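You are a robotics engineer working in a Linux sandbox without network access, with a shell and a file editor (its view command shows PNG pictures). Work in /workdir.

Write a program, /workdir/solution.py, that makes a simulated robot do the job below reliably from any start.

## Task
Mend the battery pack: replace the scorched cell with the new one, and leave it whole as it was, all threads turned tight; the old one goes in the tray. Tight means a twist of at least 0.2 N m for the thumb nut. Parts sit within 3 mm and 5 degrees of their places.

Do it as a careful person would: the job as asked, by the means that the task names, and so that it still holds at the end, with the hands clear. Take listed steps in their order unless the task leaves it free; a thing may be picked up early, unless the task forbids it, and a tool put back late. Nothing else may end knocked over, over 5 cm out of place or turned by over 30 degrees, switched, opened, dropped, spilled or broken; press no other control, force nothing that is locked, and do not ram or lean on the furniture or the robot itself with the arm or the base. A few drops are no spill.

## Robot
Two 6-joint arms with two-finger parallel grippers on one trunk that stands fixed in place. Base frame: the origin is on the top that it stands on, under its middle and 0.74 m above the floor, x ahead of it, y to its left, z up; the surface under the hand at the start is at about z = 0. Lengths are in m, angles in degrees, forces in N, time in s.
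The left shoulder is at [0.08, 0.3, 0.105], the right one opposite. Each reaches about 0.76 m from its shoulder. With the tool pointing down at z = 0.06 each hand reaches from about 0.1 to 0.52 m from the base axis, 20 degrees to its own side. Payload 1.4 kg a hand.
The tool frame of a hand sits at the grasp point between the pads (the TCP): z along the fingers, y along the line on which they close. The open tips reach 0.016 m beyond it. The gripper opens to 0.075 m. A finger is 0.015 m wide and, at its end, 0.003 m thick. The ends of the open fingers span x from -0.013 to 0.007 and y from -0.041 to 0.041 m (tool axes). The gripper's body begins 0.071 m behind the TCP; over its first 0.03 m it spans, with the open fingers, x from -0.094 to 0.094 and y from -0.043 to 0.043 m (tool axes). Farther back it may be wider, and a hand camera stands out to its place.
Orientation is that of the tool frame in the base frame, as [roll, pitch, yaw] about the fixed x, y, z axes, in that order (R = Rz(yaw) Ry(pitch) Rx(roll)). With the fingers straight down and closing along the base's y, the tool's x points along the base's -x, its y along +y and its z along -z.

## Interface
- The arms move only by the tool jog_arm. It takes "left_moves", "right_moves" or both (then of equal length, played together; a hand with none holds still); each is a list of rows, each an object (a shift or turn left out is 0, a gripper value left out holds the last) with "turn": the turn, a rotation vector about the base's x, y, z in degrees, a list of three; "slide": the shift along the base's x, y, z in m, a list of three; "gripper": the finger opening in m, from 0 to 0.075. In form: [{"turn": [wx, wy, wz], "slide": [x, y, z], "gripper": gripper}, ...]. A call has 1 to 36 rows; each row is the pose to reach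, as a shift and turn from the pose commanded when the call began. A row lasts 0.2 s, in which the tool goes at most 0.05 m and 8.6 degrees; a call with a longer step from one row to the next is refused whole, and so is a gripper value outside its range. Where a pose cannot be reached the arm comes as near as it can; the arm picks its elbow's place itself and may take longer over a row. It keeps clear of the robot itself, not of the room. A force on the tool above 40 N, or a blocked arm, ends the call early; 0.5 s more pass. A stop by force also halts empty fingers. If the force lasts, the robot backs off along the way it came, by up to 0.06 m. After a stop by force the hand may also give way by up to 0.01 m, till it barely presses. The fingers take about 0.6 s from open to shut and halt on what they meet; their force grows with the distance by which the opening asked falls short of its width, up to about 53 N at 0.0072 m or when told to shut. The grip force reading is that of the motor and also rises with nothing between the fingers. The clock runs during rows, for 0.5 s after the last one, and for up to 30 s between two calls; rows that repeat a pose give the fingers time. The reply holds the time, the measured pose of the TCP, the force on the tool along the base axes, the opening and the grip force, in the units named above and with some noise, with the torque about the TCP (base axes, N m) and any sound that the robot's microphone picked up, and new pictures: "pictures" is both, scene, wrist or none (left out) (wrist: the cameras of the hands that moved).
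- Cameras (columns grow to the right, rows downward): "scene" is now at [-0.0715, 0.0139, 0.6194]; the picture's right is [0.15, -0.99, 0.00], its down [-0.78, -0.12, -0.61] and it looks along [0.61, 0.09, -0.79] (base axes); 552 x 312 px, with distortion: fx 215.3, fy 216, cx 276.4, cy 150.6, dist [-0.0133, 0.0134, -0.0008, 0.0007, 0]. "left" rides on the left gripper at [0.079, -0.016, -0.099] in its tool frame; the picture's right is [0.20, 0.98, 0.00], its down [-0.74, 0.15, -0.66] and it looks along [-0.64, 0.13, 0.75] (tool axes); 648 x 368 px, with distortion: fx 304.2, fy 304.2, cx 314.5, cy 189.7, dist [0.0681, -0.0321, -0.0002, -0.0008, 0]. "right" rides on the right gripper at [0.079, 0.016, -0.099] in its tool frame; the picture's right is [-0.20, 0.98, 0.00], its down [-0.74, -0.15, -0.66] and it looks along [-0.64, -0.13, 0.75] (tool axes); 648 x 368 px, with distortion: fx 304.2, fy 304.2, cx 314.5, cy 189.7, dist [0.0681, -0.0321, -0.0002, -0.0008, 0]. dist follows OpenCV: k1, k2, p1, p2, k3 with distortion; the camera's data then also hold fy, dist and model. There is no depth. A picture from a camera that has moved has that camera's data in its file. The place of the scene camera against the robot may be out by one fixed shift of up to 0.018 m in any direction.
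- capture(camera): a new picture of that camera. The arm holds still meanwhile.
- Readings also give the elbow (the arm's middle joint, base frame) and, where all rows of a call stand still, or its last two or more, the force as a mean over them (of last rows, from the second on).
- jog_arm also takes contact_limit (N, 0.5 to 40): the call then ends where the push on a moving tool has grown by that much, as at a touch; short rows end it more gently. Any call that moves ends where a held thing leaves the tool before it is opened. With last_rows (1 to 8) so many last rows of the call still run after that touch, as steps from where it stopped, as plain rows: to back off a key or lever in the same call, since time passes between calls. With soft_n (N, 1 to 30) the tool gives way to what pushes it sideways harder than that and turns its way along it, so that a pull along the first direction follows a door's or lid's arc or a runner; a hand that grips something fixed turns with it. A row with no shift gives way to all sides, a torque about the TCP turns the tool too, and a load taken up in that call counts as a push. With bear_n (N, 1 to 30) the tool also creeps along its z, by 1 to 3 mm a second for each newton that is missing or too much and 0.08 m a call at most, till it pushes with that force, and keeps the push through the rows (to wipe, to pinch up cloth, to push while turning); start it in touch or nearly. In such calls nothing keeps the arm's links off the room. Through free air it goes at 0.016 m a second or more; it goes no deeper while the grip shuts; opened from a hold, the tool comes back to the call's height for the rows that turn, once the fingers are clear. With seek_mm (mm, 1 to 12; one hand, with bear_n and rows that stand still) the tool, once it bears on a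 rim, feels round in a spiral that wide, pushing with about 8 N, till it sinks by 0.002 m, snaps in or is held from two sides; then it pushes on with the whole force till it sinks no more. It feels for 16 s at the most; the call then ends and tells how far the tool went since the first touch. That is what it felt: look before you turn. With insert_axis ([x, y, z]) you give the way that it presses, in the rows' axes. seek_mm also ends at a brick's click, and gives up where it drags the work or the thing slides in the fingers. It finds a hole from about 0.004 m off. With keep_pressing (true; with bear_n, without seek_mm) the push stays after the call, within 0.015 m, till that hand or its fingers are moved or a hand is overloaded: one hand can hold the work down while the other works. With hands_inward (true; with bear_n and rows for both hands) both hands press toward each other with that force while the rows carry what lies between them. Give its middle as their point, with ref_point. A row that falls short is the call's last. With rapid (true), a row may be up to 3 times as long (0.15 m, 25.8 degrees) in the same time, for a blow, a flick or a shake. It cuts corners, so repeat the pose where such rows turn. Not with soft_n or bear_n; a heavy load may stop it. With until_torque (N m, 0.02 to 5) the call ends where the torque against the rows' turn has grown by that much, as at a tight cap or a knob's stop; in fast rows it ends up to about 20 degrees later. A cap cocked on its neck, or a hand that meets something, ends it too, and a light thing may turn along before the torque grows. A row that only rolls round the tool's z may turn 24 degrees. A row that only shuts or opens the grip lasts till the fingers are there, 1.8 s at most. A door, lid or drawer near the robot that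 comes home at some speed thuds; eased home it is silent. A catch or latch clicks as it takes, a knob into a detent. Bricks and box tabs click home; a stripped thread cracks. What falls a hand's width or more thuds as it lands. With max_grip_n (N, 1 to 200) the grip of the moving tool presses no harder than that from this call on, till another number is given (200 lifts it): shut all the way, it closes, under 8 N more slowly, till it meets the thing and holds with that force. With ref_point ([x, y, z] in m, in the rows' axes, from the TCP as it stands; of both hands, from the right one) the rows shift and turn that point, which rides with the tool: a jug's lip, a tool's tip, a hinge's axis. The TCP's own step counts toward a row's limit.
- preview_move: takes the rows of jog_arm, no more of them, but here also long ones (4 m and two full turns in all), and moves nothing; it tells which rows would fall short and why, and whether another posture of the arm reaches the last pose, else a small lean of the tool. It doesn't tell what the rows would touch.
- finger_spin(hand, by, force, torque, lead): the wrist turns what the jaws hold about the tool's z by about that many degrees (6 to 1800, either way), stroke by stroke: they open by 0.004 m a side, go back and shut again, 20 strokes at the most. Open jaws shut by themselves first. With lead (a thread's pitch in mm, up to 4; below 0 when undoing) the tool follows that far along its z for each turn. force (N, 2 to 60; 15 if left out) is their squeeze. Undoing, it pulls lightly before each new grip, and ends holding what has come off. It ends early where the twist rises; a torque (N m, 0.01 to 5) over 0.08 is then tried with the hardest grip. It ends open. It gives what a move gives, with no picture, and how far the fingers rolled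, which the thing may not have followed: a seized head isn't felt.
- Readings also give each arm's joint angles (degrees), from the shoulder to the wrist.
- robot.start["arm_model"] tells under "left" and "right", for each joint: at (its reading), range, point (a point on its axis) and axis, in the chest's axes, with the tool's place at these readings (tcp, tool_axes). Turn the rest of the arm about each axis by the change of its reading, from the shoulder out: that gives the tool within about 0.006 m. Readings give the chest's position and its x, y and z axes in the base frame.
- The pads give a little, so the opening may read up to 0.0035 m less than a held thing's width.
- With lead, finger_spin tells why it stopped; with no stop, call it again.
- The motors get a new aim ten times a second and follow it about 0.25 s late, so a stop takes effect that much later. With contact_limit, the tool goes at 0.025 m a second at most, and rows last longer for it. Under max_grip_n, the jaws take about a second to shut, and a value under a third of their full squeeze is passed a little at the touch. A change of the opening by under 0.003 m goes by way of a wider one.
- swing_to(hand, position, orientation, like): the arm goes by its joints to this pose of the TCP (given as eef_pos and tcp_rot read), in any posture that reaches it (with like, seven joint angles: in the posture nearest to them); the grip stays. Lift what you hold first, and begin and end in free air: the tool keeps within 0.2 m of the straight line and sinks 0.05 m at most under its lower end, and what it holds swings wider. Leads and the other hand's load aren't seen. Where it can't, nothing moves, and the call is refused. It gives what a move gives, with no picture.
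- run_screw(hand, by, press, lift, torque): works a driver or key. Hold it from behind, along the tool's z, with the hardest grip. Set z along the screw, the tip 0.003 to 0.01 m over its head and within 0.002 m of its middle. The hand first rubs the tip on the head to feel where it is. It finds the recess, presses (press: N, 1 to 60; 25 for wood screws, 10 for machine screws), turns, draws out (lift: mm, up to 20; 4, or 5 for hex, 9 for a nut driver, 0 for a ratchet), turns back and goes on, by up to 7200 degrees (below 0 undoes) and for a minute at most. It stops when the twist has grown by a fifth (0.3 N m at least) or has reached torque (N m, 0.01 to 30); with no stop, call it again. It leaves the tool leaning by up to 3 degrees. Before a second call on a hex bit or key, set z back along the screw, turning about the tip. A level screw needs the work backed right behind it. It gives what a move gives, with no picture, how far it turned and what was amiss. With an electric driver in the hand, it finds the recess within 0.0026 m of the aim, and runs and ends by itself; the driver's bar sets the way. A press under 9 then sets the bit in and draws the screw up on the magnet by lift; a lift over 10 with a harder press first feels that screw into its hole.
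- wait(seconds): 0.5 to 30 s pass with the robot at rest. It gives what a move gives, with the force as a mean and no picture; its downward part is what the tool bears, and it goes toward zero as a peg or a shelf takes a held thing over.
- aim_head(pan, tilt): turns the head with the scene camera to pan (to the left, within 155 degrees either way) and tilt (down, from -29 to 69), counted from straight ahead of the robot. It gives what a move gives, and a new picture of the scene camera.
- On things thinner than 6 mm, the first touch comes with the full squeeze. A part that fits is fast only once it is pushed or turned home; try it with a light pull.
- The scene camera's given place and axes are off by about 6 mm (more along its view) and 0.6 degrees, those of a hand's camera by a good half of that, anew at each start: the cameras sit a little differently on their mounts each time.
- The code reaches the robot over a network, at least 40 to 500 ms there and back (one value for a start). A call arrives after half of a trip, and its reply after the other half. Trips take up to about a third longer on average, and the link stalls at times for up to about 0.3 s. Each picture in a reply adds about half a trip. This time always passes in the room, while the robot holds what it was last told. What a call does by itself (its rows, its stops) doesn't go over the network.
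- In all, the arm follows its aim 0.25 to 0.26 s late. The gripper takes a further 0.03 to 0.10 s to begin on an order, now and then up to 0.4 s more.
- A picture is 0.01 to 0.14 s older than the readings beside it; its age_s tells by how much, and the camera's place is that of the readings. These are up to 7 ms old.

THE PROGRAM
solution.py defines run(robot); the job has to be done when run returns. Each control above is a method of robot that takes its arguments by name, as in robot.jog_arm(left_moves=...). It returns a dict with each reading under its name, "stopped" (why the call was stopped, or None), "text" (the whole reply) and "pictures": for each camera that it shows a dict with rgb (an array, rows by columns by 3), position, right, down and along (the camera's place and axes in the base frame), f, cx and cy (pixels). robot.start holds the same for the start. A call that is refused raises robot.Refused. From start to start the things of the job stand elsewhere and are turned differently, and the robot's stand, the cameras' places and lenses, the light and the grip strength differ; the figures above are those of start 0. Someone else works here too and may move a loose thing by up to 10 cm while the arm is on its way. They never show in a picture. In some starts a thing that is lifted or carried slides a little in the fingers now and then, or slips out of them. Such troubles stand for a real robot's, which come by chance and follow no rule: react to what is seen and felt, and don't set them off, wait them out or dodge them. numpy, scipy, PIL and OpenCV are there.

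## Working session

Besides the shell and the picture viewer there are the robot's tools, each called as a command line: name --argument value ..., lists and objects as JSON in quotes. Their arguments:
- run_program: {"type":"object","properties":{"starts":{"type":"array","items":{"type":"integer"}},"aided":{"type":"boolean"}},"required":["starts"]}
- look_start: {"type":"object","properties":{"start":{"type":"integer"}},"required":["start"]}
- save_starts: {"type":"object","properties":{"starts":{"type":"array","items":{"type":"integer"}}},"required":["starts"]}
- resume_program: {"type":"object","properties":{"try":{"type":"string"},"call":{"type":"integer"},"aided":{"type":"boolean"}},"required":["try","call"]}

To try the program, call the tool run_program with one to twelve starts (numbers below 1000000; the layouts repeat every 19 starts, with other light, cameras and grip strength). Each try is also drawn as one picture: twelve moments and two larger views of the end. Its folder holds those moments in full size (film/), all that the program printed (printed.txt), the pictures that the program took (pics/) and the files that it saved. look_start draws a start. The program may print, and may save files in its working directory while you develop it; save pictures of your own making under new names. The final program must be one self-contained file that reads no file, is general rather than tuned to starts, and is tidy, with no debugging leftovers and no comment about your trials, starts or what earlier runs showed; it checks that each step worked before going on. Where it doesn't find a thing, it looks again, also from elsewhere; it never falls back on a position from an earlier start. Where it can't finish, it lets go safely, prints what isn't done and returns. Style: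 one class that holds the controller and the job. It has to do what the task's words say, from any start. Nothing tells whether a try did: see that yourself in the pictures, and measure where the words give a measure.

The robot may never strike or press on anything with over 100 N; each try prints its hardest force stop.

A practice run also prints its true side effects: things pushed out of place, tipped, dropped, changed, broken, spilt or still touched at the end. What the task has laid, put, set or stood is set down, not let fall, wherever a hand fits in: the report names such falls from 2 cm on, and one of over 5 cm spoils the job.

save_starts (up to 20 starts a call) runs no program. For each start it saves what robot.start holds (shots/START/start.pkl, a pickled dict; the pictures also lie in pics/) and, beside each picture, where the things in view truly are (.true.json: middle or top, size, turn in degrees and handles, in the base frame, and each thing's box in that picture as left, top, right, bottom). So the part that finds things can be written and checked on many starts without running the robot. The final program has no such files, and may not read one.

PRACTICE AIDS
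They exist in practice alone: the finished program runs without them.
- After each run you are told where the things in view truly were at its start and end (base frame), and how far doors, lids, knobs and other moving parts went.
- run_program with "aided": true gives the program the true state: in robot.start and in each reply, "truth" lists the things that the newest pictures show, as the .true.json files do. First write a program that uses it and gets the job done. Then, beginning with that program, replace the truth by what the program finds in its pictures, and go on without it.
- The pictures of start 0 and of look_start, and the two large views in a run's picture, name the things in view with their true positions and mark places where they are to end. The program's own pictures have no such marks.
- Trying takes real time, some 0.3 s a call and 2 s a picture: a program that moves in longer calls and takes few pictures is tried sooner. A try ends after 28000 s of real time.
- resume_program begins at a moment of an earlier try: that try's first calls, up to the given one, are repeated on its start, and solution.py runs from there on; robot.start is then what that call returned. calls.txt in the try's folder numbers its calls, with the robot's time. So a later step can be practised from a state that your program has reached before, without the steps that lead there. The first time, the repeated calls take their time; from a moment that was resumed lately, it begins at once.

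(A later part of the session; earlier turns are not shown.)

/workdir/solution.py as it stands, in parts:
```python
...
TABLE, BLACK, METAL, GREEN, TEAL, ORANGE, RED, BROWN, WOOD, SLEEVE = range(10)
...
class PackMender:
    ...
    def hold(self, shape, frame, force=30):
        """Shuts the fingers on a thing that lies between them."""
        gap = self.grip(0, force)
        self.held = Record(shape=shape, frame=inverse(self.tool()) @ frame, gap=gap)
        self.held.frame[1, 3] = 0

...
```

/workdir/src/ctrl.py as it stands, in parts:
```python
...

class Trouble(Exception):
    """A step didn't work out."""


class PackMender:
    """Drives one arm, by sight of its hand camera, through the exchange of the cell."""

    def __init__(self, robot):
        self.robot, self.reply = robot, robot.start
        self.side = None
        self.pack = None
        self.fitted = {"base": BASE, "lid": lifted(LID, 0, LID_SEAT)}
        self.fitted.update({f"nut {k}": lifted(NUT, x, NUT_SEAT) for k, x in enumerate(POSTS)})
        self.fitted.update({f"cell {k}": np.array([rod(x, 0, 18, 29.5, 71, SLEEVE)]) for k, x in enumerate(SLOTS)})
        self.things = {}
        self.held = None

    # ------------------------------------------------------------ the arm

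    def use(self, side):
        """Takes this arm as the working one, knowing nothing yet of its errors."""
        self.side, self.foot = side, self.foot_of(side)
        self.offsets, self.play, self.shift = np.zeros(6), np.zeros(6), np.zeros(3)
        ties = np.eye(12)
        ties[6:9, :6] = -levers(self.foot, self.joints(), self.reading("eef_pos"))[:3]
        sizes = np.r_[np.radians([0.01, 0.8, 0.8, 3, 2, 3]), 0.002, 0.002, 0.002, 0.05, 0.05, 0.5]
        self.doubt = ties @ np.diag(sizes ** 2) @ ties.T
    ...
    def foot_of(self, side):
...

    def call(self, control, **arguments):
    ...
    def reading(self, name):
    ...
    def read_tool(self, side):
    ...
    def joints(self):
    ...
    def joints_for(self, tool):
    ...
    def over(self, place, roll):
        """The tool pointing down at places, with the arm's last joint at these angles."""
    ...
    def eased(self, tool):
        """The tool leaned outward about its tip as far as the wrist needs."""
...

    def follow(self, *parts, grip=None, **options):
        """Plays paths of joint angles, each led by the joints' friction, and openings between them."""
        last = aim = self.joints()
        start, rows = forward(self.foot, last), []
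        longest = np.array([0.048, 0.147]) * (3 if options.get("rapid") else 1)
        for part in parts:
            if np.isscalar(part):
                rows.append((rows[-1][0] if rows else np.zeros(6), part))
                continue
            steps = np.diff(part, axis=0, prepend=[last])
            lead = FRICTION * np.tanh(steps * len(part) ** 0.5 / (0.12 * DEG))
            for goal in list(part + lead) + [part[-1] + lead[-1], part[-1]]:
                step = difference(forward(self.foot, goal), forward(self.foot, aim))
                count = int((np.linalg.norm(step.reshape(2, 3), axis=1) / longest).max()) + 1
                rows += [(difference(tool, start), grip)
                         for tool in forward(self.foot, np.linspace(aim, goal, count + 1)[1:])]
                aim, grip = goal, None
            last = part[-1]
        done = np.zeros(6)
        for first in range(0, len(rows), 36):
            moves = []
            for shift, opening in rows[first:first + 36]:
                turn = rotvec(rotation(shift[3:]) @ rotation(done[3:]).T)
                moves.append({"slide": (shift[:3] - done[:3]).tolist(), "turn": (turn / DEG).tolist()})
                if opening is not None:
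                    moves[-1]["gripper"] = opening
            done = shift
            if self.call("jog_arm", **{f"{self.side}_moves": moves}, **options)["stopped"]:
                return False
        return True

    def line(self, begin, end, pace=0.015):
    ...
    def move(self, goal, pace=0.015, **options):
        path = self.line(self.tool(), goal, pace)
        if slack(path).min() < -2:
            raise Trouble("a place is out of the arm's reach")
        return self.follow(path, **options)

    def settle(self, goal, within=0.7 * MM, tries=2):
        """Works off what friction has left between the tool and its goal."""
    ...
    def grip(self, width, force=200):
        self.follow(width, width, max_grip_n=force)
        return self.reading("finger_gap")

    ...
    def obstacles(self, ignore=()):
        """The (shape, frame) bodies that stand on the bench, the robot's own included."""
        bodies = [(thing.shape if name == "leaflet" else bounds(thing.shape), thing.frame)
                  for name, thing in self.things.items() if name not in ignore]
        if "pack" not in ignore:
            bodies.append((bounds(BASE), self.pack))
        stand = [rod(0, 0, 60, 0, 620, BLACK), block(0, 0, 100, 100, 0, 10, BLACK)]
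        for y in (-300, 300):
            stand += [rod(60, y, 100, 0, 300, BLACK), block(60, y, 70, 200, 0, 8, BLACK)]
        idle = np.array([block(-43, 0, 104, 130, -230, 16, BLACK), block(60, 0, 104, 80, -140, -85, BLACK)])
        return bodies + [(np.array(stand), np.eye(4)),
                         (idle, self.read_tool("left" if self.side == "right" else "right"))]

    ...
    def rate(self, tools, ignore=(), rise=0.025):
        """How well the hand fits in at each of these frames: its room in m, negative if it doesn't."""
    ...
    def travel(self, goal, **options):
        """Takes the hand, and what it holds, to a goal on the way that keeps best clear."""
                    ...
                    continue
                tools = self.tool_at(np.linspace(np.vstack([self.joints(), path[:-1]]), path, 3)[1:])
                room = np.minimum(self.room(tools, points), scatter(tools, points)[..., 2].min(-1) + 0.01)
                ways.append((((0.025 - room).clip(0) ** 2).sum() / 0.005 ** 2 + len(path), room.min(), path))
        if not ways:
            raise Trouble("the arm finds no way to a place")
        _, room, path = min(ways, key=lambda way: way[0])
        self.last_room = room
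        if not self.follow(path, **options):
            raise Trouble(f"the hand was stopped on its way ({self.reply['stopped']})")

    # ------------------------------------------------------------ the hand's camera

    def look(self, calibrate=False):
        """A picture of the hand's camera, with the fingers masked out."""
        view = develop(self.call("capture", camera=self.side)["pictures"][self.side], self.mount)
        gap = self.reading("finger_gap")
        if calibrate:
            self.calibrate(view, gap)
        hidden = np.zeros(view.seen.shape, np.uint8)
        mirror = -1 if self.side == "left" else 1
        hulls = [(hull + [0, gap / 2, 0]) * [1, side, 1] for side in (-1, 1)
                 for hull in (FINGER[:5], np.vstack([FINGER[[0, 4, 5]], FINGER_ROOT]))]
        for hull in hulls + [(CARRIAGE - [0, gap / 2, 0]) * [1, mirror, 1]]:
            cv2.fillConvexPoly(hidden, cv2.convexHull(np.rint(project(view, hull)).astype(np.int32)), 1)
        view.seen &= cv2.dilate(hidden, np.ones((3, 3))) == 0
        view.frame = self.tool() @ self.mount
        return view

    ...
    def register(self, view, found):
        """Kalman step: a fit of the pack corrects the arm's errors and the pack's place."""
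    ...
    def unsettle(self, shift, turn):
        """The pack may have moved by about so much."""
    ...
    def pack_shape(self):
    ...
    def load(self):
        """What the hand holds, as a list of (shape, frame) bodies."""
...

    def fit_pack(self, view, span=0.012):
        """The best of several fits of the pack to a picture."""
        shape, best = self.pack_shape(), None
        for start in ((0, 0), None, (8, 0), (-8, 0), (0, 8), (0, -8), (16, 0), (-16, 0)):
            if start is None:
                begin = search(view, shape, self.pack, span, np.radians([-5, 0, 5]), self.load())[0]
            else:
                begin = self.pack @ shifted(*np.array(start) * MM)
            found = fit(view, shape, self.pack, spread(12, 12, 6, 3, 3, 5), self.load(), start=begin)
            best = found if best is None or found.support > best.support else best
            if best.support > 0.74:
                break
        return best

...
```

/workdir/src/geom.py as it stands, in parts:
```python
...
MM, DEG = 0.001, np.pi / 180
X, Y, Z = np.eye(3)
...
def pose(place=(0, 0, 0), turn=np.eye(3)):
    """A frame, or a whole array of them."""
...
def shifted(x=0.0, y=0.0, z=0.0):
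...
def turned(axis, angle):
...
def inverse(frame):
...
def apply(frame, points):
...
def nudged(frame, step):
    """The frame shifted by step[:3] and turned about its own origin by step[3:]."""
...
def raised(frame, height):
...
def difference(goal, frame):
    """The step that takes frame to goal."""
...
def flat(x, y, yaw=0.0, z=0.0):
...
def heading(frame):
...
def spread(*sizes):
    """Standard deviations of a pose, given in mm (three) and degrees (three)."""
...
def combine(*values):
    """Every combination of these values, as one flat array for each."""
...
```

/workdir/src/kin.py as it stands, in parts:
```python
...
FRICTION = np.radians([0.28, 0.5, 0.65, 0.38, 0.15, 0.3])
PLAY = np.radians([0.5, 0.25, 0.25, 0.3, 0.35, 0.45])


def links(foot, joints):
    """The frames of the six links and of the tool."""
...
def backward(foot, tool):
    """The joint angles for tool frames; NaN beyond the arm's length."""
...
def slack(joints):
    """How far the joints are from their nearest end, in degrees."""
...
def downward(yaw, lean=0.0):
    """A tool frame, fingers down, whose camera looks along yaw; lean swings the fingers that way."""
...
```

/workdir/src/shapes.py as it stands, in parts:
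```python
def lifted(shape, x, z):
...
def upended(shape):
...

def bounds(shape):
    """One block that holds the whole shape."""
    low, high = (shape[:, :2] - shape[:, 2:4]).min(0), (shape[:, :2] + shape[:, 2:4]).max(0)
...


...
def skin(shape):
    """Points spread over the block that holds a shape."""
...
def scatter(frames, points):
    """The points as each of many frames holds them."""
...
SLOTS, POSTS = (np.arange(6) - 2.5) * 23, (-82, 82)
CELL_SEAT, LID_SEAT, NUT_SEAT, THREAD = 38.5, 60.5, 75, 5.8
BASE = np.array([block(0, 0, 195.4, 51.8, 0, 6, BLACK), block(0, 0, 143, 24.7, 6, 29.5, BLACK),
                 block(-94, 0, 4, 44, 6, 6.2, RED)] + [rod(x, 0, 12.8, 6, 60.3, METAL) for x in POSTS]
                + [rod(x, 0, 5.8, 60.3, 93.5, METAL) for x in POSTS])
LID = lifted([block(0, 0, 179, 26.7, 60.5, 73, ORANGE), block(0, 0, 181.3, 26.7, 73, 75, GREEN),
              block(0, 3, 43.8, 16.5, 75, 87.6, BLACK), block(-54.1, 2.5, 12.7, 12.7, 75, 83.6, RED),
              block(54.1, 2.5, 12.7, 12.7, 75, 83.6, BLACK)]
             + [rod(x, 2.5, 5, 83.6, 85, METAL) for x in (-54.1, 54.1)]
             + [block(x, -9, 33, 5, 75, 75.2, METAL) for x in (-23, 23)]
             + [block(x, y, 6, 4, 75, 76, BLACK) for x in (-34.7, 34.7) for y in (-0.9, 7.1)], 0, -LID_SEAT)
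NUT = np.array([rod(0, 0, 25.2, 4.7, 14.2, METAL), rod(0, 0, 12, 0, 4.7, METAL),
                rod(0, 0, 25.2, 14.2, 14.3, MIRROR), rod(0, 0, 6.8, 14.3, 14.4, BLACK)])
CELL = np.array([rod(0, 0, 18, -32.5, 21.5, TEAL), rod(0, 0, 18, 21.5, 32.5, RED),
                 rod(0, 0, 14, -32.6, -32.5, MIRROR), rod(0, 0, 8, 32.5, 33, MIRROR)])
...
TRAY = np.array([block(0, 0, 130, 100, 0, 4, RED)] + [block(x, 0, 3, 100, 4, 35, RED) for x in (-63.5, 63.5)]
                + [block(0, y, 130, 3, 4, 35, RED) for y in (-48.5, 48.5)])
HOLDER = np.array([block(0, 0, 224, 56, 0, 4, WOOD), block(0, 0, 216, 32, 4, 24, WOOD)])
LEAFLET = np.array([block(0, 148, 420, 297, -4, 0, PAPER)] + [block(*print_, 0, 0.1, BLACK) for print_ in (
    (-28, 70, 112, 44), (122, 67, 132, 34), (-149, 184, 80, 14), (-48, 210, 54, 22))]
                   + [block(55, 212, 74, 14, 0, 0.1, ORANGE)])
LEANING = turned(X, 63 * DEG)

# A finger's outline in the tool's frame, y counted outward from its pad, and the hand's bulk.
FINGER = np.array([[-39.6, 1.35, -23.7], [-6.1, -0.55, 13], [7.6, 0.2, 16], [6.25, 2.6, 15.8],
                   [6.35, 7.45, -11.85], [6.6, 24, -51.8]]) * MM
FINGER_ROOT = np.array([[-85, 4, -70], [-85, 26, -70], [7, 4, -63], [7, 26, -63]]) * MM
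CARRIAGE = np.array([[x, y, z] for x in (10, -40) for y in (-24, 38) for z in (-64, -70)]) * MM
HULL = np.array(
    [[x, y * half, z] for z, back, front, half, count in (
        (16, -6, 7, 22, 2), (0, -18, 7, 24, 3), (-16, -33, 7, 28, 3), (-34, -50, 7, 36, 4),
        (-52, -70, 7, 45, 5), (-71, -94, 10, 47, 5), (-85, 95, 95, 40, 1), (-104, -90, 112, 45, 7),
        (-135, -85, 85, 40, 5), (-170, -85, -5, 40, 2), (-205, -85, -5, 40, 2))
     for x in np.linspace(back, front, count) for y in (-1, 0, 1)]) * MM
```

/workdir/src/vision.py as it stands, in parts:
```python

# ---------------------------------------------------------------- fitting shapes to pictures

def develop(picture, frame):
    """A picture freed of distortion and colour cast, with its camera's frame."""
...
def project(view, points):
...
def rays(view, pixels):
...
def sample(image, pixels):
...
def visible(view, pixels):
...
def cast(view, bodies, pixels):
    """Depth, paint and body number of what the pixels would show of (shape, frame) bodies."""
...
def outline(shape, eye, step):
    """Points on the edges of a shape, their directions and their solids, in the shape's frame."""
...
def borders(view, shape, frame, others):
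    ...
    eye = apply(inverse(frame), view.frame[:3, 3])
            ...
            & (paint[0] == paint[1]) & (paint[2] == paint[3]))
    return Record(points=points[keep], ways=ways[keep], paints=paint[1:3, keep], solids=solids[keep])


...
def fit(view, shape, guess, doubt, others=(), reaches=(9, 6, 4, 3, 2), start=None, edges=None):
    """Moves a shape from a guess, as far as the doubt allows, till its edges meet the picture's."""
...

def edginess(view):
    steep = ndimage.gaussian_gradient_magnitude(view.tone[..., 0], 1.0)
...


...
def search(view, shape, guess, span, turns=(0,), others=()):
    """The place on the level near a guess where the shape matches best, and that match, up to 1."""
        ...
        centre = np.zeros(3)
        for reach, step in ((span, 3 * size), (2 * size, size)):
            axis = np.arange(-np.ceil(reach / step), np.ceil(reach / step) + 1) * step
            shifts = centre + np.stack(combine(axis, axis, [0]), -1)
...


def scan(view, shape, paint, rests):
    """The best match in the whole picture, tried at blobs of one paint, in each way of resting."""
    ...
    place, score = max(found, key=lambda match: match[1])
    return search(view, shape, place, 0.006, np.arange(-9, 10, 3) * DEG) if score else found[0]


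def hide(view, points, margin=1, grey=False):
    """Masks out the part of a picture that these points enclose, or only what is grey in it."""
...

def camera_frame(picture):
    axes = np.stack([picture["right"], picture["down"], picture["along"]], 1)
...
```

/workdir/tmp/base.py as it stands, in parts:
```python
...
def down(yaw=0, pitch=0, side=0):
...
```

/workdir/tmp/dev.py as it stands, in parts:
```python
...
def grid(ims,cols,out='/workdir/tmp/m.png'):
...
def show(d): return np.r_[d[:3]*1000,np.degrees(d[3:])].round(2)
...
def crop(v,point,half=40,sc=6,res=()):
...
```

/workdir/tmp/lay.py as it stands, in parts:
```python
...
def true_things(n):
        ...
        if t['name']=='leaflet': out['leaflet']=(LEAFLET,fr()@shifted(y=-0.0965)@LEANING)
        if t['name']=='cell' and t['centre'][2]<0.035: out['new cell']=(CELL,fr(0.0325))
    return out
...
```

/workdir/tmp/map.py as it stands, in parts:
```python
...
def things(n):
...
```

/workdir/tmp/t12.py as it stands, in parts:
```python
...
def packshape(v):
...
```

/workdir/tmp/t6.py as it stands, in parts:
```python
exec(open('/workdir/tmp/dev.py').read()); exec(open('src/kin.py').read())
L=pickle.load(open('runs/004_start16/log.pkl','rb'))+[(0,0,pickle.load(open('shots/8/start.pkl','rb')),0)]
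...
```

```bash
cd /workdir; cp -r src tmp/src_old; python3 - <<'EOF'
import re
s=open('src/kin.py').read()
s=s.replace('''PLAY = np.radians([0.5, 0.25, 0.25, 0.3, 0.35, 0.45])
''','''PLAY = np.radians([0.5, 0.25, 0.25, 0.3, 0.35, 0.45])
STIFFNESS = np.array([80, 80, 80, 10, 10, 10])
''')
s+='''

def grasp(height, lean=0.0, yaw=0.0, along=0.0):
    """Tool frames in a thing's frame, the pads' ends at this height; mm and degrees."""
    lean, yaw = np.radians(lean), np.radians(yaw)
    return (shifted(np.asarray(along) * MM, 0, np.asarray(height) * MM) @ downward(yaw, lean)
            @ shifted(-4.5 * MM * np.abs(np.sin(lean)), 0, -13 * MM))
'''
open('src/kin.py','w').write(s)
s=open('src/shapes.py').read()
s=s.replace('''# A finger's outline''','''UPRIGHT, FLIP = np.eye(4), turned(Y, np.pi)
CELL_RESTS = [raised(UPRIGHT, 32.5 * MM), raised(FLIP, 32.5 * MM), raised(turned(Y, np.pi / 2), 9 * MM)]
ALL_ROUND = turned(Z, np.arange(0, 360, 15) * DEG)

# A finger's outline''')
open('src/shapes.py','w').write(s)
EOF
cat > tmp/t13.py <<'EOF'
exec(open('/workdir/tmp/t12.py').read().split("if __name__")[0])
def settle_fit(view, shape, guess, doubt, others):
    away = (guess[:3,3]-view.frame[:3,3])*[1,1,0]; away/=np.linalg.norm(away)
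    best=None
    for step in (0,6,12,-6,18):
        f=fit(view,shape,shifted(*away*step*MM)@guess,doubt,others,reaches=(7,5,3,2))
        if best is None or f.support>best.support: best=f
        if best.support>0.85: break
    return best
ims=[]; rng=np.random.default_rng(0)
for run in ('010_start16','010_start10'):
    V,L=load(run)
    for n,v in V.items():
        if v.pack is None: continue
        pk=[(packshape(v),v.pack)]; held=[(v.held.shape,v.frame@inverse(v.mount)@v.held.frame)] if v.held else []
        for t in v.truth or []:
            if 'centre' not in t: continue
            c=np.array(t['centre']); F=None
            if t['name']=='thumb nut' and c[2]<0.02: F,sh=flat(*c[:2]),NUT
            if F is None or not visible(v,project(v,c[None]))[0]: continue
            G=shifted(0.006,-0.005)@F; t0=time.time()
            g,sc=search(v,sh,G,0.015,[0],pk+held)
            f=settle_fit(v,sh,g,spread(8,8,1.5,0.7,0.7,4),pk+held)
            print(run[-2:],n,t['name'],'dist %.0f'%(np.linalg.norm(c-v.frame[:3,3])*1000),'search %.2f'%sc,show(difference(g,F))[:2],'fit %.2f'%f.support,f.count,show(difference(f.frame,F)),'%.2fs'%(time.time()-t0))
            ims.append(crop(v,c,40,3,[f]))
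        if v.held is not None and len(v.held.shape)==4:
            T=v.frame@inverse(v.mount); ax=np.kron(np.eye(2),T[:3,:3])
            f=fit(v,NUT,T@v.held.frame,ax@np.diag(spread(3,.4,3,.7,3,.7)**2)@ax.T,pk)
            print(run[-2:],n,'HELD fit %.2f'%f.support,f.count,show(difference(inverse(T)@f.frame,v.held.frame)),(v.held.frame[:3,3]*1000))
            ims.append(crop(v,f.frame[:3,3],40,3,[f]))
grid(ims[:48],8)
EOF
python3 tmp/t13.py
```

```text
16 46 thumb nut dist 158 search 0.43 [0.64 2.5 ] fit 0.85 115 [ 0.7   3.29 -2.04 -0.53  0.14  0.  ] 0.10s
16 89 thumb nut dist 159 search 0.36 [ 1.09 -0.63] fit 0.77 103 [ 0.36 -1.72 -2.62  0.29 -0.25 -0.1 ] 0.27s
16 92 thumb nut dist 284 search 0.37 [ 9.74 -9.68] fit 0.71 62 [ 0.2   1.8  -0.48 -0.24 -0.19 -0.  ] 0.19s
16 94 thumb nut dist 263 search 0.36 [  9.45 -11.04] fit 0.83 78 [ 1.34  1.    0.34 -0.   -0.26 -0.01] 0.20s
16 97 thumb nut dist 260 search 0.38 [  6.   -10.12] fit 0.93 87 [ 1.02  1.04 -0.11  0.01 -0.46 -0.  ] 0.12s
16 99 thumb nut dist 268 search 0.35 [ 9.53 -8.53] fit 0.79 69 [ 0.24  2.13  0.15  0.01 -0.22 -0.  ] 0.20s
16 101 thumb nut dist 273 search 0.34 [ 16.79 -13.1 ] fit 0.75 65 [ 0.7   3.03 -0.27 -0.11 -0.21 -0.01] 0.20s
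16 103 thumb nut dist 281 search 0.35 [0.44 1.49] fit 0.87 75 [ 0.36  1.38 -0.2  -0.2  -0.23  0.  ] 0.07s
16 105 thumb nut dist 289 search 0.33 [0.28 0.72] fit 0.85 73 [-0.11  2.07 -0.78 -0.27 -0.22  0.01] 0.19s
16 110 thumb nut dist 169 search 0.45 [ 2.48 10.23] fit 0.77 99 [ 0.22 -1.07 -2.72  0.53  0.2  10.48] 0.21s
16 112 thumb nut dist 307 search 0.41 [-9.7 12.8] fit 1.00 81 [ 0.05  2.81 -0.19  0.15  0.12 -0.  ] 0.10s
16 116 thumb nut dist 290 search 0.38 [ 9.82 -8.82] fit 0.87 60 [-0.53  2.68 -0.46 -0.25 -0.32 -0.01] 0.10s
16 118 thumb nut dist 319 search 0.44 [-0.49 12.32] fit 1.00 45 [0.11 1.66 0.23 0.14 0.01 0.  ] 0.06s
16 121 thumb nut dist 320 search 0.40 [-0.29  0.25] fit 0.92 72 [ 0.02  1.21 -0.5  -0.15 -0.23  0.  ] 0.05s
10 46 thumb nut dist 164 search 0.39 [3.74 0.09] fit 0.87 117 [ 4.58  0.59 -1.6  -0.08  0.23  0.  ] 0.09s
10 87 thumb nut dist 161 search 0.39 [ 1.49 -2.18] fit 0.93 125 [ 3.13 -2.84 -3.54  0.32  1.05  0.18] 0.09s
10 108 thumb nut dist 245 search 0.32 [ 17.75 -13.39] fit 0.00 0 [ 17.75 -13.39   0.     0.     0.     0.  ] 0.03s
10 110 thumb nut dist 321 search 0.35 [-9.27  8.09] fit 0.84 66 [ 1.69 -0.76 -0.28  0.12  0.    0.  ] 0.15s
10 112 thumb nut dist 319 search 0.34 [-2.66 10.16] fit 0.92 70 [ 1.07 -2.3  -0.37  0.29  0.07  0.01] 0.07s
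10 114 thumb nut dist 306 search 0.36 [ 12.03 -12.04] fit 0.94 62 [ 1.97 -1.21 -0.27 -0.12 -0.23 -0.01] 0.10s
10 116 thumb nut dist 332 search 0.36 [-0.75 11.88] fit 0.97 58 [ 0.97 -1.43 -0.02  0.2   0.12  0.  ] 0.07s
10 119 thumb nut dist 345 search 0.34 [ 19.54 -11.77] fit 0.93 42 [ 1.98 -2.73  0.08  0.   -0.04 -0.  ] 0.13s
```

View /workdir/tmp/m.png

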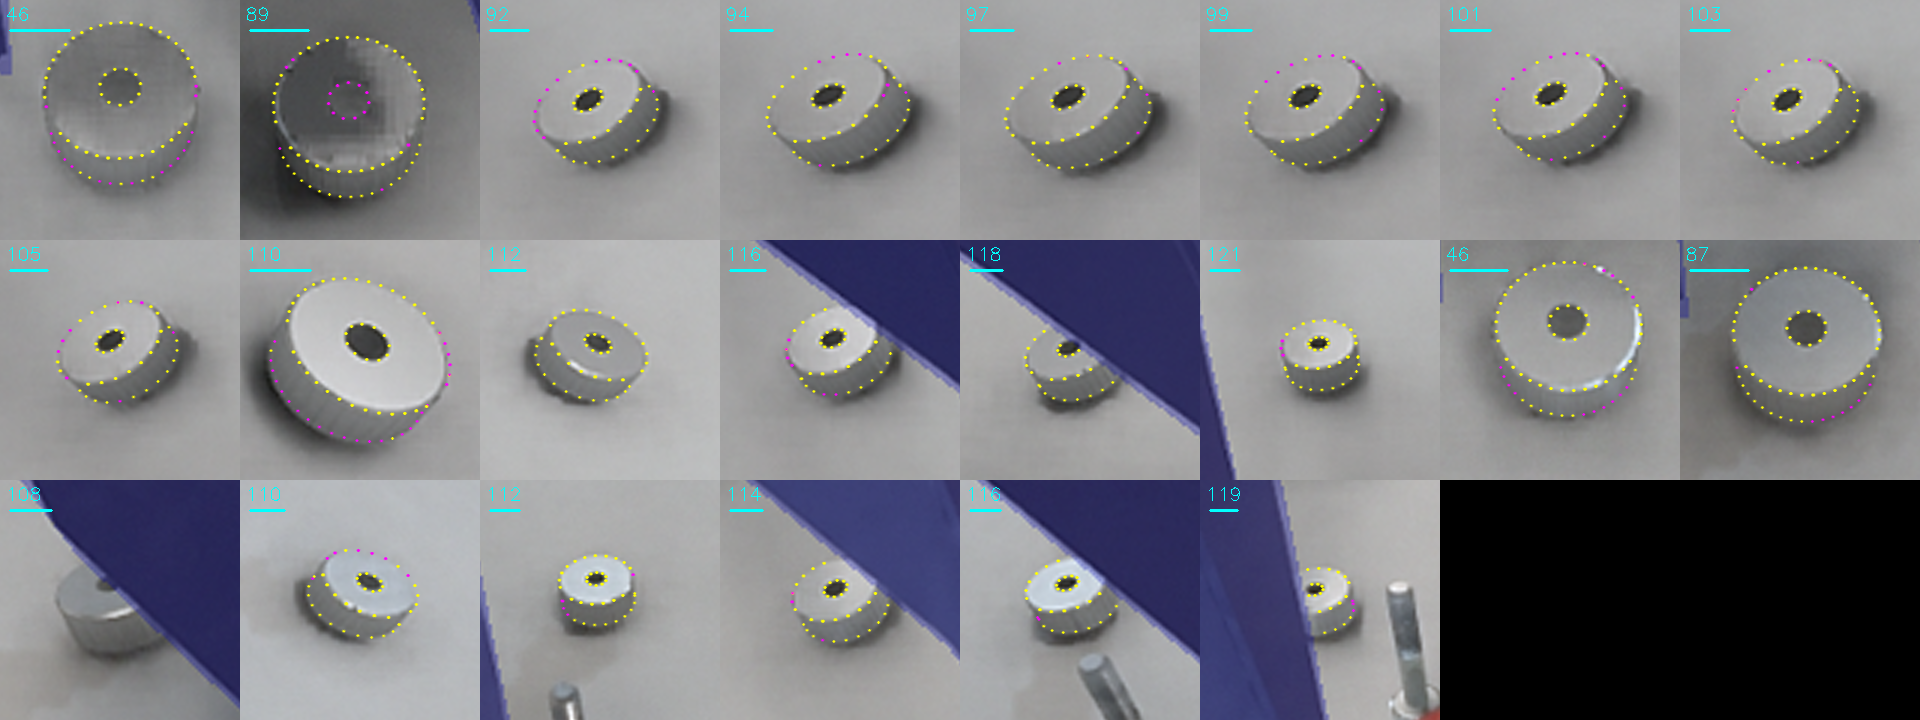

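```bash
cd /workdir; python3 - <<'EOF'
s=open('src/vision.py').read()
old=s[s.index("        for reach, step in ((span, 3 * size)"):s.index("            axis = np.arange(-np.ceil")]
s=s.replace(old,'''        coarse = max(3 * size, span / 16)
        for reach, step in ((span, coarse), (0.7 * coarse, coarse / 3)):
''')
s=s.replace('''def edginess(view):''','''def best_fit(view, shape, guess, doubt, others):
    """The best of fits begun along the line of sight, where shadows and reflections mislead."""
    away = (guess[:3, 3] - view.frame[:3, 3]) * [1, 1, 0]
    best = None
    for step in np.array([0, 6, 12, -6, 18]) * MM / np.linalg.norm(away):
        found = fit(view, shape, shifted(*step * away) @ guess, doubt, others, reaches=(7, 5, 3, 2))
        best = found if best is None or found.support > best.support else best
        if best.support > 0.85:
            break
    return best


def edginess(view):''')
s=s.replace('''                    paints=paint[1:3, keep], solids=solids[keep])''','''XX''')
s=s.replace("return search(view, shape, place, 0.006, np.arange(-9, 10, 3) * DEG) if score else found[0]","return search(view, shape, place, 0.012, np.arange(-9, 10, 3) * DEG) if score else found[0]")
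s=s.replace('''def camera_frame(picture):''','''def cover(view, shape, frame):
    hide(view, apply(frame, outline(shape, Z, 0.008)[0]))


def camera_frame(picture):''')
open('src/vision.py','w').write(s)

s=open('src/ctrl.py').read()
s=s[:s.index('class Trouble')]+s[s.index('class PackMender'):]
s=s.replace('raise Trouble','raise RuntimeError')
a=s.index("        self.side = None"); b=s.index("    # ------------------------------------------------------------ the arm\n")
s=s[:a]+'''        self.side = self.pack = self.home = self.slot = self.held = self.aim = None
        self.fitted = {"base": BASE, "lid": lifted(LID, 0, LID_SEAT)}
        self.fitted.update({f"nut {k}": lifted(NUT, x, NUT_SEAT) for k, x in enumerate(POSTS)})
        self.fitted.update({f"cell {k}": lifted(for_slot(CELL, k), x, CELL_SEAT) for k, x in enumerate(SLOTS)})
        self.things, self.surveyed = {}, {}

'''+s[b:]
s=s.replace('''    def follow(self, *parts, grip=None, **options):
        """Plays paths of joint angles, each led by the joints' friction, and openings between them."""
        last = aim = self.joints()
''','''    def follow(self, *parts, grip=None, touch=False, **options):
        """Plays paths of joint angles, each led by the joints' friction, and openings between them.

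        After a path that ends in touch, the next one starts from its aim, not from where the tool is.
        """
        last = aim = self.joints() if self.aim is None else self.aim
''')
s=s.replace('''        done = np.zeros(6)
        for first in''','''        done, self.aim = np.zeros(6), None
        for first in''')
s=s.replace('''            if self.call("jog_arm", **{f"{self.side}_moves": moves}, **options)["stopped"]:
                return False
        return True
''','''            stopped = self.call("jog_arm", **{f"{self.side}_moves": moves}, **options)["stopped"]
            if self.held and self.reading("finger_gap") < self.held.gap - 0.006:
                self.lose()
            if stopped:
                return False
        self.aim = last if touch else None
        return True
''')
s=s.replace('''        return self.follow(path, **options)

    def settle''','''        if not self.follow(path, **options):
            raise RuntimeError(f"the hand was stopped ({self.reply['stopped']})")

    def settle''')
s=s.replace("self.follow(width, width, max_grip_n=force)","self.follow(width, width, max_grip_n=force, touch=self.aim is not None)")
s=s.replace('''        bodies = [(thing.shape if name == "leaflet" else bounds(thing.shape), thing.frame)
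''','''        bodies = [(thing.shape if name == "tray" else bounds(thing.shape), thing.frame)
''')
a=s.index("        hidden = np.zeros(view.seen.shape, np.uint8)"); b=s.index("        view.frame = self.tool() @ self.mount\n        return view")
s=s[:a]+'''        for hull in (FINGER[:5], np.vstack([FINGER[[0, 4, 5]], FINGER_ROOT])):
            for side in (-1, 1):
                hide(view, (hull + [0, gap / 2, 0]) * [1, side, 1])
        hide(view, (CARRIAGE - [0, gap / 2, 0]) * [1, -1 if self.side == "left" else 1, 1])
'''+s[b:]
s=s[:s.index("    def fit_pack")]
open('src/ctrl.py','w').write(s)
s=open('src/shapes.py').read()
s=s.replace('''def bounds(shape):''','''def for_slot(cell, slot):
    """The cells stand in series: every other one has its red end down."""
    return upended(cell) if slot % 2 else cell


def bounds(shape):''')
s=s.replace('''# A finger's outline''','''# Per kind of loose thing: the paint to seek it by, and the ways it can rest.
KINDS = {"tray": (RED, [UPRIGHT]), "pack": (GREEN, [UPRIGHT]), "holder": (WOOD, [UPRIGHT]),
         "new": (TEAL, CELL_RESTS), "old": (BROWN, CELL_RESTS), "lid": (GREEN, [UPRIGHT]),
         "nut": (METAL, [UPRIGHT])}

# A finger's outline''')
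open('src/shapes.py','w').write(s)
EOF
cat > src/job.py <<'EOF'
    def fit_pack(self, view, guess, span):
        """The best of several fits of the pack to a picture."""
        shape, best = self.pack_shape(), None
        for start in ((0, 0), None, (8, 0), (-8, 0), (0, 8), (0, -8), (16, 0), (-16, 0)):
            if start is None:
                begin = search(view, shape, guess, span, np.radians([-10, -5, 0, 5, 10]), self.load())[0]
            else:
                begin = guess @ shifted(*np.array(start) * MM)
            found = fit(view, shape, guess, spread(12, 12, 6, 3, 3, 5), self.load(), start=begin)
            best = found if best is None or found.support > best.support else best
            if best.support > 0.74:
                break
        return best

    def watch_pack(self, span=0.015):
        """Takes a picture and learns from it where the pack is; gives the fit, or None if it isn't there."""
        view = self.look()
        if self.held:
            self.inspect(view)
        found = self.fit_pack(view, self.pack, span)
        if found.support < 0.6 or found.count < 40:
            return None
        self.register(view, found)
        return found

    def inspect(self, view):
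        """Measures how the held thing sits in the fingers."""
        tool = self.tool()
        axes = np.kron(np.eye(2), tool[:3, :3])
        doubt = axes @ np.diag(spread(3, 0.4, 2, 0.5, 3, 0.5) ** 2) @ axes.T
        found = fit(view, self.held.shape, tool @ self.held.frame, doubt, [(self.pack_shape(), self.pack)])
        if found.support > 0.6:
            self.held.frame = inverse(tool) @ found.frame
        return found

    # ------------------------------------------------------------ finding things

    def survey(self):
        """Finds the things on the bench with the scene camera, keeping the best sight of each."""
        picture = self.call("capture", camera="scene")["pictures"]["scene"]
        view = develop(picture, camera_frame(picture))
        ball = np.stack(combine(*[[-0.036, 0.036]] * 3), -1)
        for side in ("left", "right"):
            foot = self.foot_of(side)
            frames = links(foot, backward(foot, self.read_tool(side)))
            chain = [foot * [1, 1, 0], *(frame[:3, 3] for frame in frames[1:5]), apply(frames[6], [-0.044, 0, -0.11])]
            for begin, end in zip(chain, chain[1:]):
                hide(view, np.vstack([begin + ball, end + ball]), grey=True)
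            hide(view, apply(frames[6], HULL[(HULL[:, 2] > -0.11) & (HULL[:, 0] < 0.02)]), grey=True)
        for name, shape in (("tray", TRAY), ("pack", self.pack_shape()), ("holder", HOLDER),
                            ("leaflet", LEAFLET), ("new cell", CELL)):
            if name == "leaflet":
                frame, _ = search(view, shape, flat(0.55, 0, -np.pi / 2) @ LEANING, 0.35, np.arange(-80, 81, 8) * DEG)
                frame, score = search(view, shape, frame, 0.025, np.arange(-6, 7, 2) * DEG)
            else:
                paint, rests = KINDS[name.split()[0]]
                frame, score = scan(view, shape, paint, rests[:1])
            if score > (self.surveyed[name].score if name in self.surveyed else 0.3):
                self.surveyed[name] = Record(shape=shape, frame=frame, score=score)
            if name in self.surveyed:
                cover(view, shape, self.surveyed[name].frame)

    def viewpoints(self, place, distance):
        """Tool frames from which the hand's camera sees a place from three sides."""
        yaw, lean, more = combine(np.arange(0, 360, 15) * DEG, np.arange(0, 41, 10) * DEG, [0, 0.03])
        tools = pose(place) @ downward(yaw, lean) @ shifted(0.02 + more, 0, -distance - more)
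        score = self.rate(tools, rise=0) - 0.015 * lean - 0.1 * more
        roll = np.nan_to_num(self.joints_for(tools)[:, 5])
        return [tools[(score - 0.02 * abs(roll - wanted)).argmax()] for wanted in (0, -1.2, 1.2)]

    def seek_pack(self):
        """Finds the pack, and which way round it stands, from above it; gives the picture."""
        for tool in self.viewpoints(self.on_pack(0, 60), 0.09):
            self.travel(tool, **({} if self.held else {"grip": 0.075}))
            view = self.look(calibrate=not self.held)
            for wide in (False, True):
                guess = scan(view, self.pack_shape(), ORANGE if "lid" in self.fitted else TEAL,
                             [UPRIGHT])[0] if wide else self.pack
                found = max((self.fit_pack(view, guess @ turned(Z, turn), 0.05) for turn in (0, np.pi)),
                            key=lambda found: found.support)
                if found.support > 0.66 and found.count > 150:
                    self.pack = flat(*found.frame[:2, 3], heading(found.frame))
                    self.unsettle(0.03, 10)
                    self.register(view, found)
                    return view
        raise RuntimeError("the pack can't be found")

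    def hover(self, goal, **options):
        """Takes the hand to goal(), a frame that depends on where the pack is seen."""
        for _ in range(3):
            aim = goal()
            self.travel(aim, **options)
            self.unsettle(0.001, 0.5)
            if not self.watch_pack():
                self.seek_pack()
            elif np.linalg.norm(goal()[:3, 3] - aim[:3, 3]) < 0.008:
                return
        raise RuntimeError("the pack can't be made out from near by")

    def sight(self, view, name, wide=False):
        """Seeks a loose thing in a picture, near its last place or all over."""
        thing = self.things[name]
        others = [(other.shape, other.frame) for other in self.things.values() if other is not thing]
        others += [(self.pack_shape(), self.pack)] + self.load()
        spins = thing.shape[:, 7].all() and abs(thing.frame[2, 2]) > 0.9
        if wide:
            for body in others:
                cover(view, *body)
            guess = scan(view, thing.shape, *KINDS[name.split()[0]])[0]
        else:
            guess = search(view, thing.shape, thing.frame, 0.025, [0] if spins else np.radians([-8, -4, 0, 4, 8]), others)[0]
        found = best_fit(view, thing.shape, guess, spread(8, 8, 1.5, 0.5, 0.5, 0.1 if spins and not wide else 5), others)
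        if found.support > 0.66 and found.count > 25:
            thing.frame = found.frame
        return thing.frame is found.frame

    def locate(self, name):
        """Measures where a loose thing is; False if that is not where it was believed to be."""
        before = self.things[name].frame[:3, 3]
        if self.sight(self.look(), name):
            return np.linalg.norm(self.things[name].frame[:3, 3] - before) < 0.008
        for tool in self.viewpoints(before * [1, 1, 0] + 0.03 * Z, 0.12):
            self.travel(tool, **({} if self.held else {"grip": 0.075}))
            if self.sight(self.look(), name, wide=True):
                return False
        raise RuntimeError(f"the {name} can't be found")

    def scorched_slot(self, view):
        """The one slot whose cell shows no colour of a sound one, if the picture tells."""
        pixels = np.argwhere(view.seen[::2, ::2])[:, ::-1] * 2.0
        depth, paint, _ = cast(view, [(self.pack_shape(), self.pack)], pixels)
        x, _, z = apply(inverse(self.pack), view.frame[:3, 3] + rays(view, pixels) * depth[:, None]).T / MM
        green = -sample(view.tone, pixels)[:, 1]
        sides = [green[(paint == TEAL) & (abs(x - slot) < 8) & (z > 33) & (z < 57)] for slot in SLOTS]
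        colours = np.array([np.median(side) if len(side) > 15 else np.inf for side in sides])
        order = np.argsort(colours)
        return order[0] if colours[order[0]] < 0.15 and 0.3 < colours[order[1]] < np.inf else None

    # ------------------------------------------------------------ taking and setting down

    def on_pack(self, x, z):
        return apply(self.pack, np.stack(np.broadcast_arrays(x, 0, z), -1) * MM)

    def seat(self, x, z):
        return self.pack @ shifted(x * MM, 0, z * MM)

    def hold(self, name, shape, frame):
        """Shuts the fingers on a thing that lies between them."""
        gap = self.grip(0, 40)
        if abs(gap + 0.0015 - 2 * bounds(shape)[0, 3]) > 0.004:
            raise RuntimeError(f"the fingers missed the {name}")
        self.things.pop(name, None)
        self.held = Record(name=name, shape=shape, frame=inverse(self.tool()) @ frame, gap=gap)
        self.held.frame[1, 3] = 0

    def lose(self):
        """Notes that the held thing has slipped out, and lies somewhere below."""
        name, frame = self.held.name, self.tool() @ self.held.frame
        rest = KINDS[name.split()[0]][1][0]
        self.things[name] = Record(shape=self.held.shape, frame=flat(*frame[:2, 3], heading(frame)) @ rest)
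        self.held = None
        raise RuntimeError(f"the {name} slipped out of the fingers")

    def release(self, wider=0.014):
        """Opens the fingers; a thing that they held is noted as standing there."""
        if self.held:
            self.things[self.held.name] = Record(shape=self.held.shape, frame=self.tool() @ self.held.frame)
        self.held = None
        self.grip(min(0.075, self.reading("finger_gap") + wider))

    def rise(self, height, **options):
        self.move(self.eased(raised(self.tool(), height)), **options)

    def pick(self, name, grasps):
        """Picks a loose thing up by the grasp that has most room; False if none has any."""
        thing = self.things[name]
        if thing.shape[:, 7].all():
            grasps = (ALL_ROUND[:, None] @ grasps).reshape(-1, 4, 4)
        for _ in range(4):
            tools = thing.frame @ grasps
            score = np.where(abs(tools[:, 2, 1]) < 0.1, self.rate(tools, [name], 0.04), -1)
            if score.max() < 0.004:
                return False
            effort = np.abs(np.nan_to_num(self.joints_for(tools)) - self.joints()).max(1)
            chosen = grasps[(score - 0.002 * effort).argmax()]
            self.travel(raised(thing.frame @ chosen, 0.04), grip=2 * bounds(thing.shape)[0, 3] + 0.02)
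            if self.locate(name):
                self.move(raised(thing.frame @ chosen, 0.01))
                if self.locate(name):
                    self.move(thing.frame @ chosen, pace=0.005)
                    self.settle(thing.frame @ chosen, MM, 1)
                    self.hold(name, thing.shape, thing.frame)
                    return True
        raise RuntimeError(f"the {name} doesn't stay where it is seen")

    def fetch(self, name, grasps, makeshifts):
        """Picks a thing up by one of the grasps, if need be after moving it by a makeshift one."""
        if not self.pick(name, grasps):
            if self.pick(name, makeshifts):
                self.park()
            if not self.pick(name, grasps):
                raise RuntimeError(f"the hand can't get at the {name}")

    def best_place(self, places, grasps):
        """The place where the held thing, and the hand in each of these grasps, have most room."""
        score = np.full(len(places), np.inf)
        for tool in grasps:
            left = score > 0
            score[left] = np.minimum(score[left], self.rate(places[left] @ tool))
        fits = score > 0
        apart = self.room(places[fits], skin(self.held.shape))
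        way = np.linalg.norm(places[fits, :3, 3] - self.tool()[:3, 3], axis=1)
        score[fits] = np.minimum(score[fits], apart * 0.7) + 0.05 * apart.clip(0, 0.08) - 0.02 * way
        return places[score.argmax()], score.max()

    def bench_place(self, tilt, then=()):
        """A free place of the bench for the held thing, tilted so, that also suits further grasps."""
        x, y, yaw = combine(np.arange(0.1, 0.48, 0.02), np.arange(-0.42, 0.43, 0.02), np.arange(0, 360, 20) * DEG)
        out = np.hypot(x - self.foot[0], y - self.foot[1])
        keep = on_bench(x, y) & (out > 0.2) & (out < 0.39)
        rest = raised(tilt, -apply(tilt, skin(self.held.shape))[:, 2].min())
        place, score = self.best_place(flat(x[keep], y[keep], yaw[keep]) @ rest, [inverse(self.held.frame), *then])
        if score < 0:
            raise RuntimeError(f"there is no room for the {self.held.name}")
        return place

    def set_down(self, place, wider=0.014):
        """Brings the held thing to rest at a place, and opens the fingers."""
        self.travel(raised(place, 0.02) @ inverse(self.held.frame))
        self.inspect(self.look())
        goal = place @ inverse(self.held.frame)
        self.move(raised(goal, -4 * MM), pace=0.004, touch=True)
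        self.move(raised(self.tool(), -0.5 * MM), touch=True)
        name = self.held.name
        self.release(wider)
        self.things[name].frame = place

    def park(self):
        """Sets the held thing down, as it hangs, on a free place of the bench."""
        axis = (self.tool() @ self.held.frame)[2, :3]
        tilt = turned(Y, np.round(np.arctan2(-axis[0], axis[2]) / (np.pi / 2)) * np.pi / 2)
        self.set_down(self.bench_place(tilt))
        self.rise(0.04)

    def take(self, name, shape, seat, grasps):
        """Grips a part of the pack that sits at seat, given as x and z in mm."""
        chosen = grasps[slack(self.joints_for(raised(self.seat(*seat) @ grasps, 0.035))).argmax()]
        self.hover(lambda: self.eased(raised(self.seat(*seat) @ chosen, 0.04)), grip=2 * bounds(shape)[0, 3] + 0.014)
        self.move(raised(self.seat(*seat) @ chosen, 0.004))
        self.watch_pack()
        self.settle(self.seat(*seat) @ chosen)
        self.hold(name, shape, self.seat(*seat))

    def insert(self, seat, mouth):
        """Feels the held part down into its seat; mouth is how far above that it would catch."""
        goal = seat @ inverse(self.held.frame)
        spots = np.stack(combine(*[np.arange(-4, 4.1, 0.25) * MM] * 2), -1)
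        chance = np.exp(-np.linalg.norm(spots, axis=1) / MM)
        for _ in range(16):
            aim = shifted(*spots[chance.argmax()]) @ goal
            self.move(raised(aim, mouth + 4 * MM), pace=0.008)
            self.settle(raised(aim, mouth + 4 * MM), 0.5 * MM)
            self.move(raised(aim, mouth - 8 * MM), pace=0.003, touch=True)
            reached = difference(self.tool(), goal)[:3]
            if reached[2] < mouth - 4 * MM:
                break
            chance *= 1 - 0.95 * np.exp(-(np.linalg.norm(spots - reached[:2], axis=1) / (1.1 * MM)) ** 4)
        else:
            self.move(raised(aim, mouth + 8 * MM))
            raise RuntimeError(f"the {self.held.name} doesn't go in")
        goal = shifted(*reached[:2]) @ goal
        for sway in (0, 2, 4):
            self.move(raised(goal, -5 * MM), pace=0.004, touch=True)
            if difference(self.tool(), goal)[2] < 3 * MM:
                return self.move(raised(self.tool(), -MM), touch=True)
            angle = np.arange(1, 17) * np.pi / 4
            ring = shifted(np.cos(angle) * (sway + 2) * MM, np.sin(angle) * (sway + 2) * MM) @ raised(self.tool(), -4 * MM)
            self.follow(self.joints_for(ring), touch=True)
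        self.move(raised(goal, mouth + 8 * MM), pace=0.005)
        raise RuntimeError(f"the {self.held.name} doesn't go home")

    # ------------------------------------------------------------ the whole pack

    def carry_plan(self, place):
        """The pack's way to a place, the best grasp for it, and the least room along it."""
        step = difference(place, self.pack)
        way = np.array([nudged(self.pack, step * share) for share in np.linspace(0, 1, 9)])
        apart = self.room(way, skin(BASE), ["pack"])
        lean, yaw, along = combine(np.arange(-20, 31, 10), [0, 180], np.arange(-30, 31, 10))
        grasps = grasp(LID_SEAT + 5, lean, yaw, along)
        tools = way[::2, None] @ grasps
        score = self.rate(tools.reshape(-1, 4, 4), ["pack"], 0.035).reshape(5, -1).min(0)
        roll = np.nan_to_num(self.joints_for(tools)[..., 5])
        score[np.ptp(roll, axis=0) > np.pi] = -1
        best = (score.clip(None, 0.02) - 1e-4 * abs(lean) - 1.5e-4 * abs(along)).argmax()
        return grasps[best], min(score[best], apart.min() - min(apart[0], apart[-1], 0.02) + 0.012)

    def carry_pack(self, place):
        """Carries the closed pack, just clear of the bench, to a place."""
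        chosen, room = self.carry_plan(place)
        if room < 0.003:
            raise RuntimeError("there is no way to carry the pack")
        self.hover(lambda: self.eased(raised(self.pack @ chosen, 0.04)), grip=0.042)
        self.move(self.pack @ chosen, pace=0.008)
        self.settle(self.pack @ chosen, MM, 1)
        if abs(self.grip(0) - 0.026) > 0.004:
            raise RuntimeError("the fingers missed the pack")
        chosen = inverse(self.pack) @ self.tool()
        try:
            self.rise(0.014, pace=0.004)
            self.settle(raised(self.pack @ chosen, 0.009), 2 * MM, 1)
            self.move(raised(place @ chosen, 0.009), pace=0.01)
            self.move(raised(place @ chosen, -0.007), pace=0.003, touch=True)
        finally:
            frame = self.tool() @ inverse(chosen)
            self.pack = flat(*frame[:2, 3], heading(frame))
            self.unsettle(0.005, 3)
        self.release()
        self.rise(0.035)
        if not self.watch_pack():
            self.seek_pack()

    def work_room(self, places):
        """For each place of the pack, the hand's room while it turns the nuts."""
        score = np.full(len(places), np.inf)
        for x, roll in zip(*combine(POSTS, [0, -110, 110, -55, 55])):
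            left = score > 0
            nuts = (places[left] @ shifted(x * MM, 0, (NUT_SEAT + 24) * MM))[:, :3, 3]
            score[left] = np.minimum(score[left], self.rate(self.over(nuts, roll * DEG), ["pack", "new cell"], 0.028))
        return score

    def bring_pack_near(self):
        """Draws the pack to where the wrist can turn both nuts, unless it stands there."""
        if self.work_room(self.pack[None])[0] > 0.017:
            return
        x, y, turn = combine(*[np.arange(-0.2, 0.21, 0.02)] * 2, np.arange(-60, 61, 15) * DEG)
        places = flat(x + self.pack[0, 3], y + self.pack[1, 3], turn + heading(self.pack))
        ends = scatter(places, np.array([[-0.1, 0, 0], [0.1, 0, 0]]))
        score = np.minimum(self.work_room(places), self.room(places, skin(BASE), ["pack"])).clip(None, 0.03)
        score[~on_bench(ends[..., 0], ends[..., 1]).all(1)] = -1
        order = np.argsort(0.1 * np.hypot(x, y) + 0.008 * abs(turn) - score)
        for place in places[order[score[order] > 0.012]][:150]:
            if self.carry_plan(place)[1] > 0.008:
                return self.carry_pack(place)
        raise RuntimeError("there is no place where the hand could turn the nuts")

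    def put_pack_back(self):
        if np.linalg.norm(difference(self.home, self.pack) * [1, 1, 0, 0, 0, 0.1]) > 0.012:
            self.carry_pack(self.home)

    # ------------------------------------------------------------ the cells

    def stand_up(self, name):
        """Gets a cell to stand on the bench with its frame upright, by way of lying if it stands inverted."""
        for _ in range(3):
            up = self.things[name].frame[2, 2]
            if up > 0.7:
                return
            if up > -0.7:
                self.fetch(name, SLANTED, grasp(0, np.arange(52, 129, 19)))
            else:
                self.fetch(name, FLIP @ SLANTED, FLIP @ grasp(18, np.arange(-50, 61, 10)))
                lean = 52 * np.sign((self.tool() @ Z.dot(np.eye(3, 4)) * 0 + self.tool()[2, 0]).sum())
                self.lay_and_regrip(name)
            self.set_down(self.bench_place(UPRIGHT))
            self.rise(0.04)
            self.locate(name)
EOF
echo
```

```text
(no output)
```

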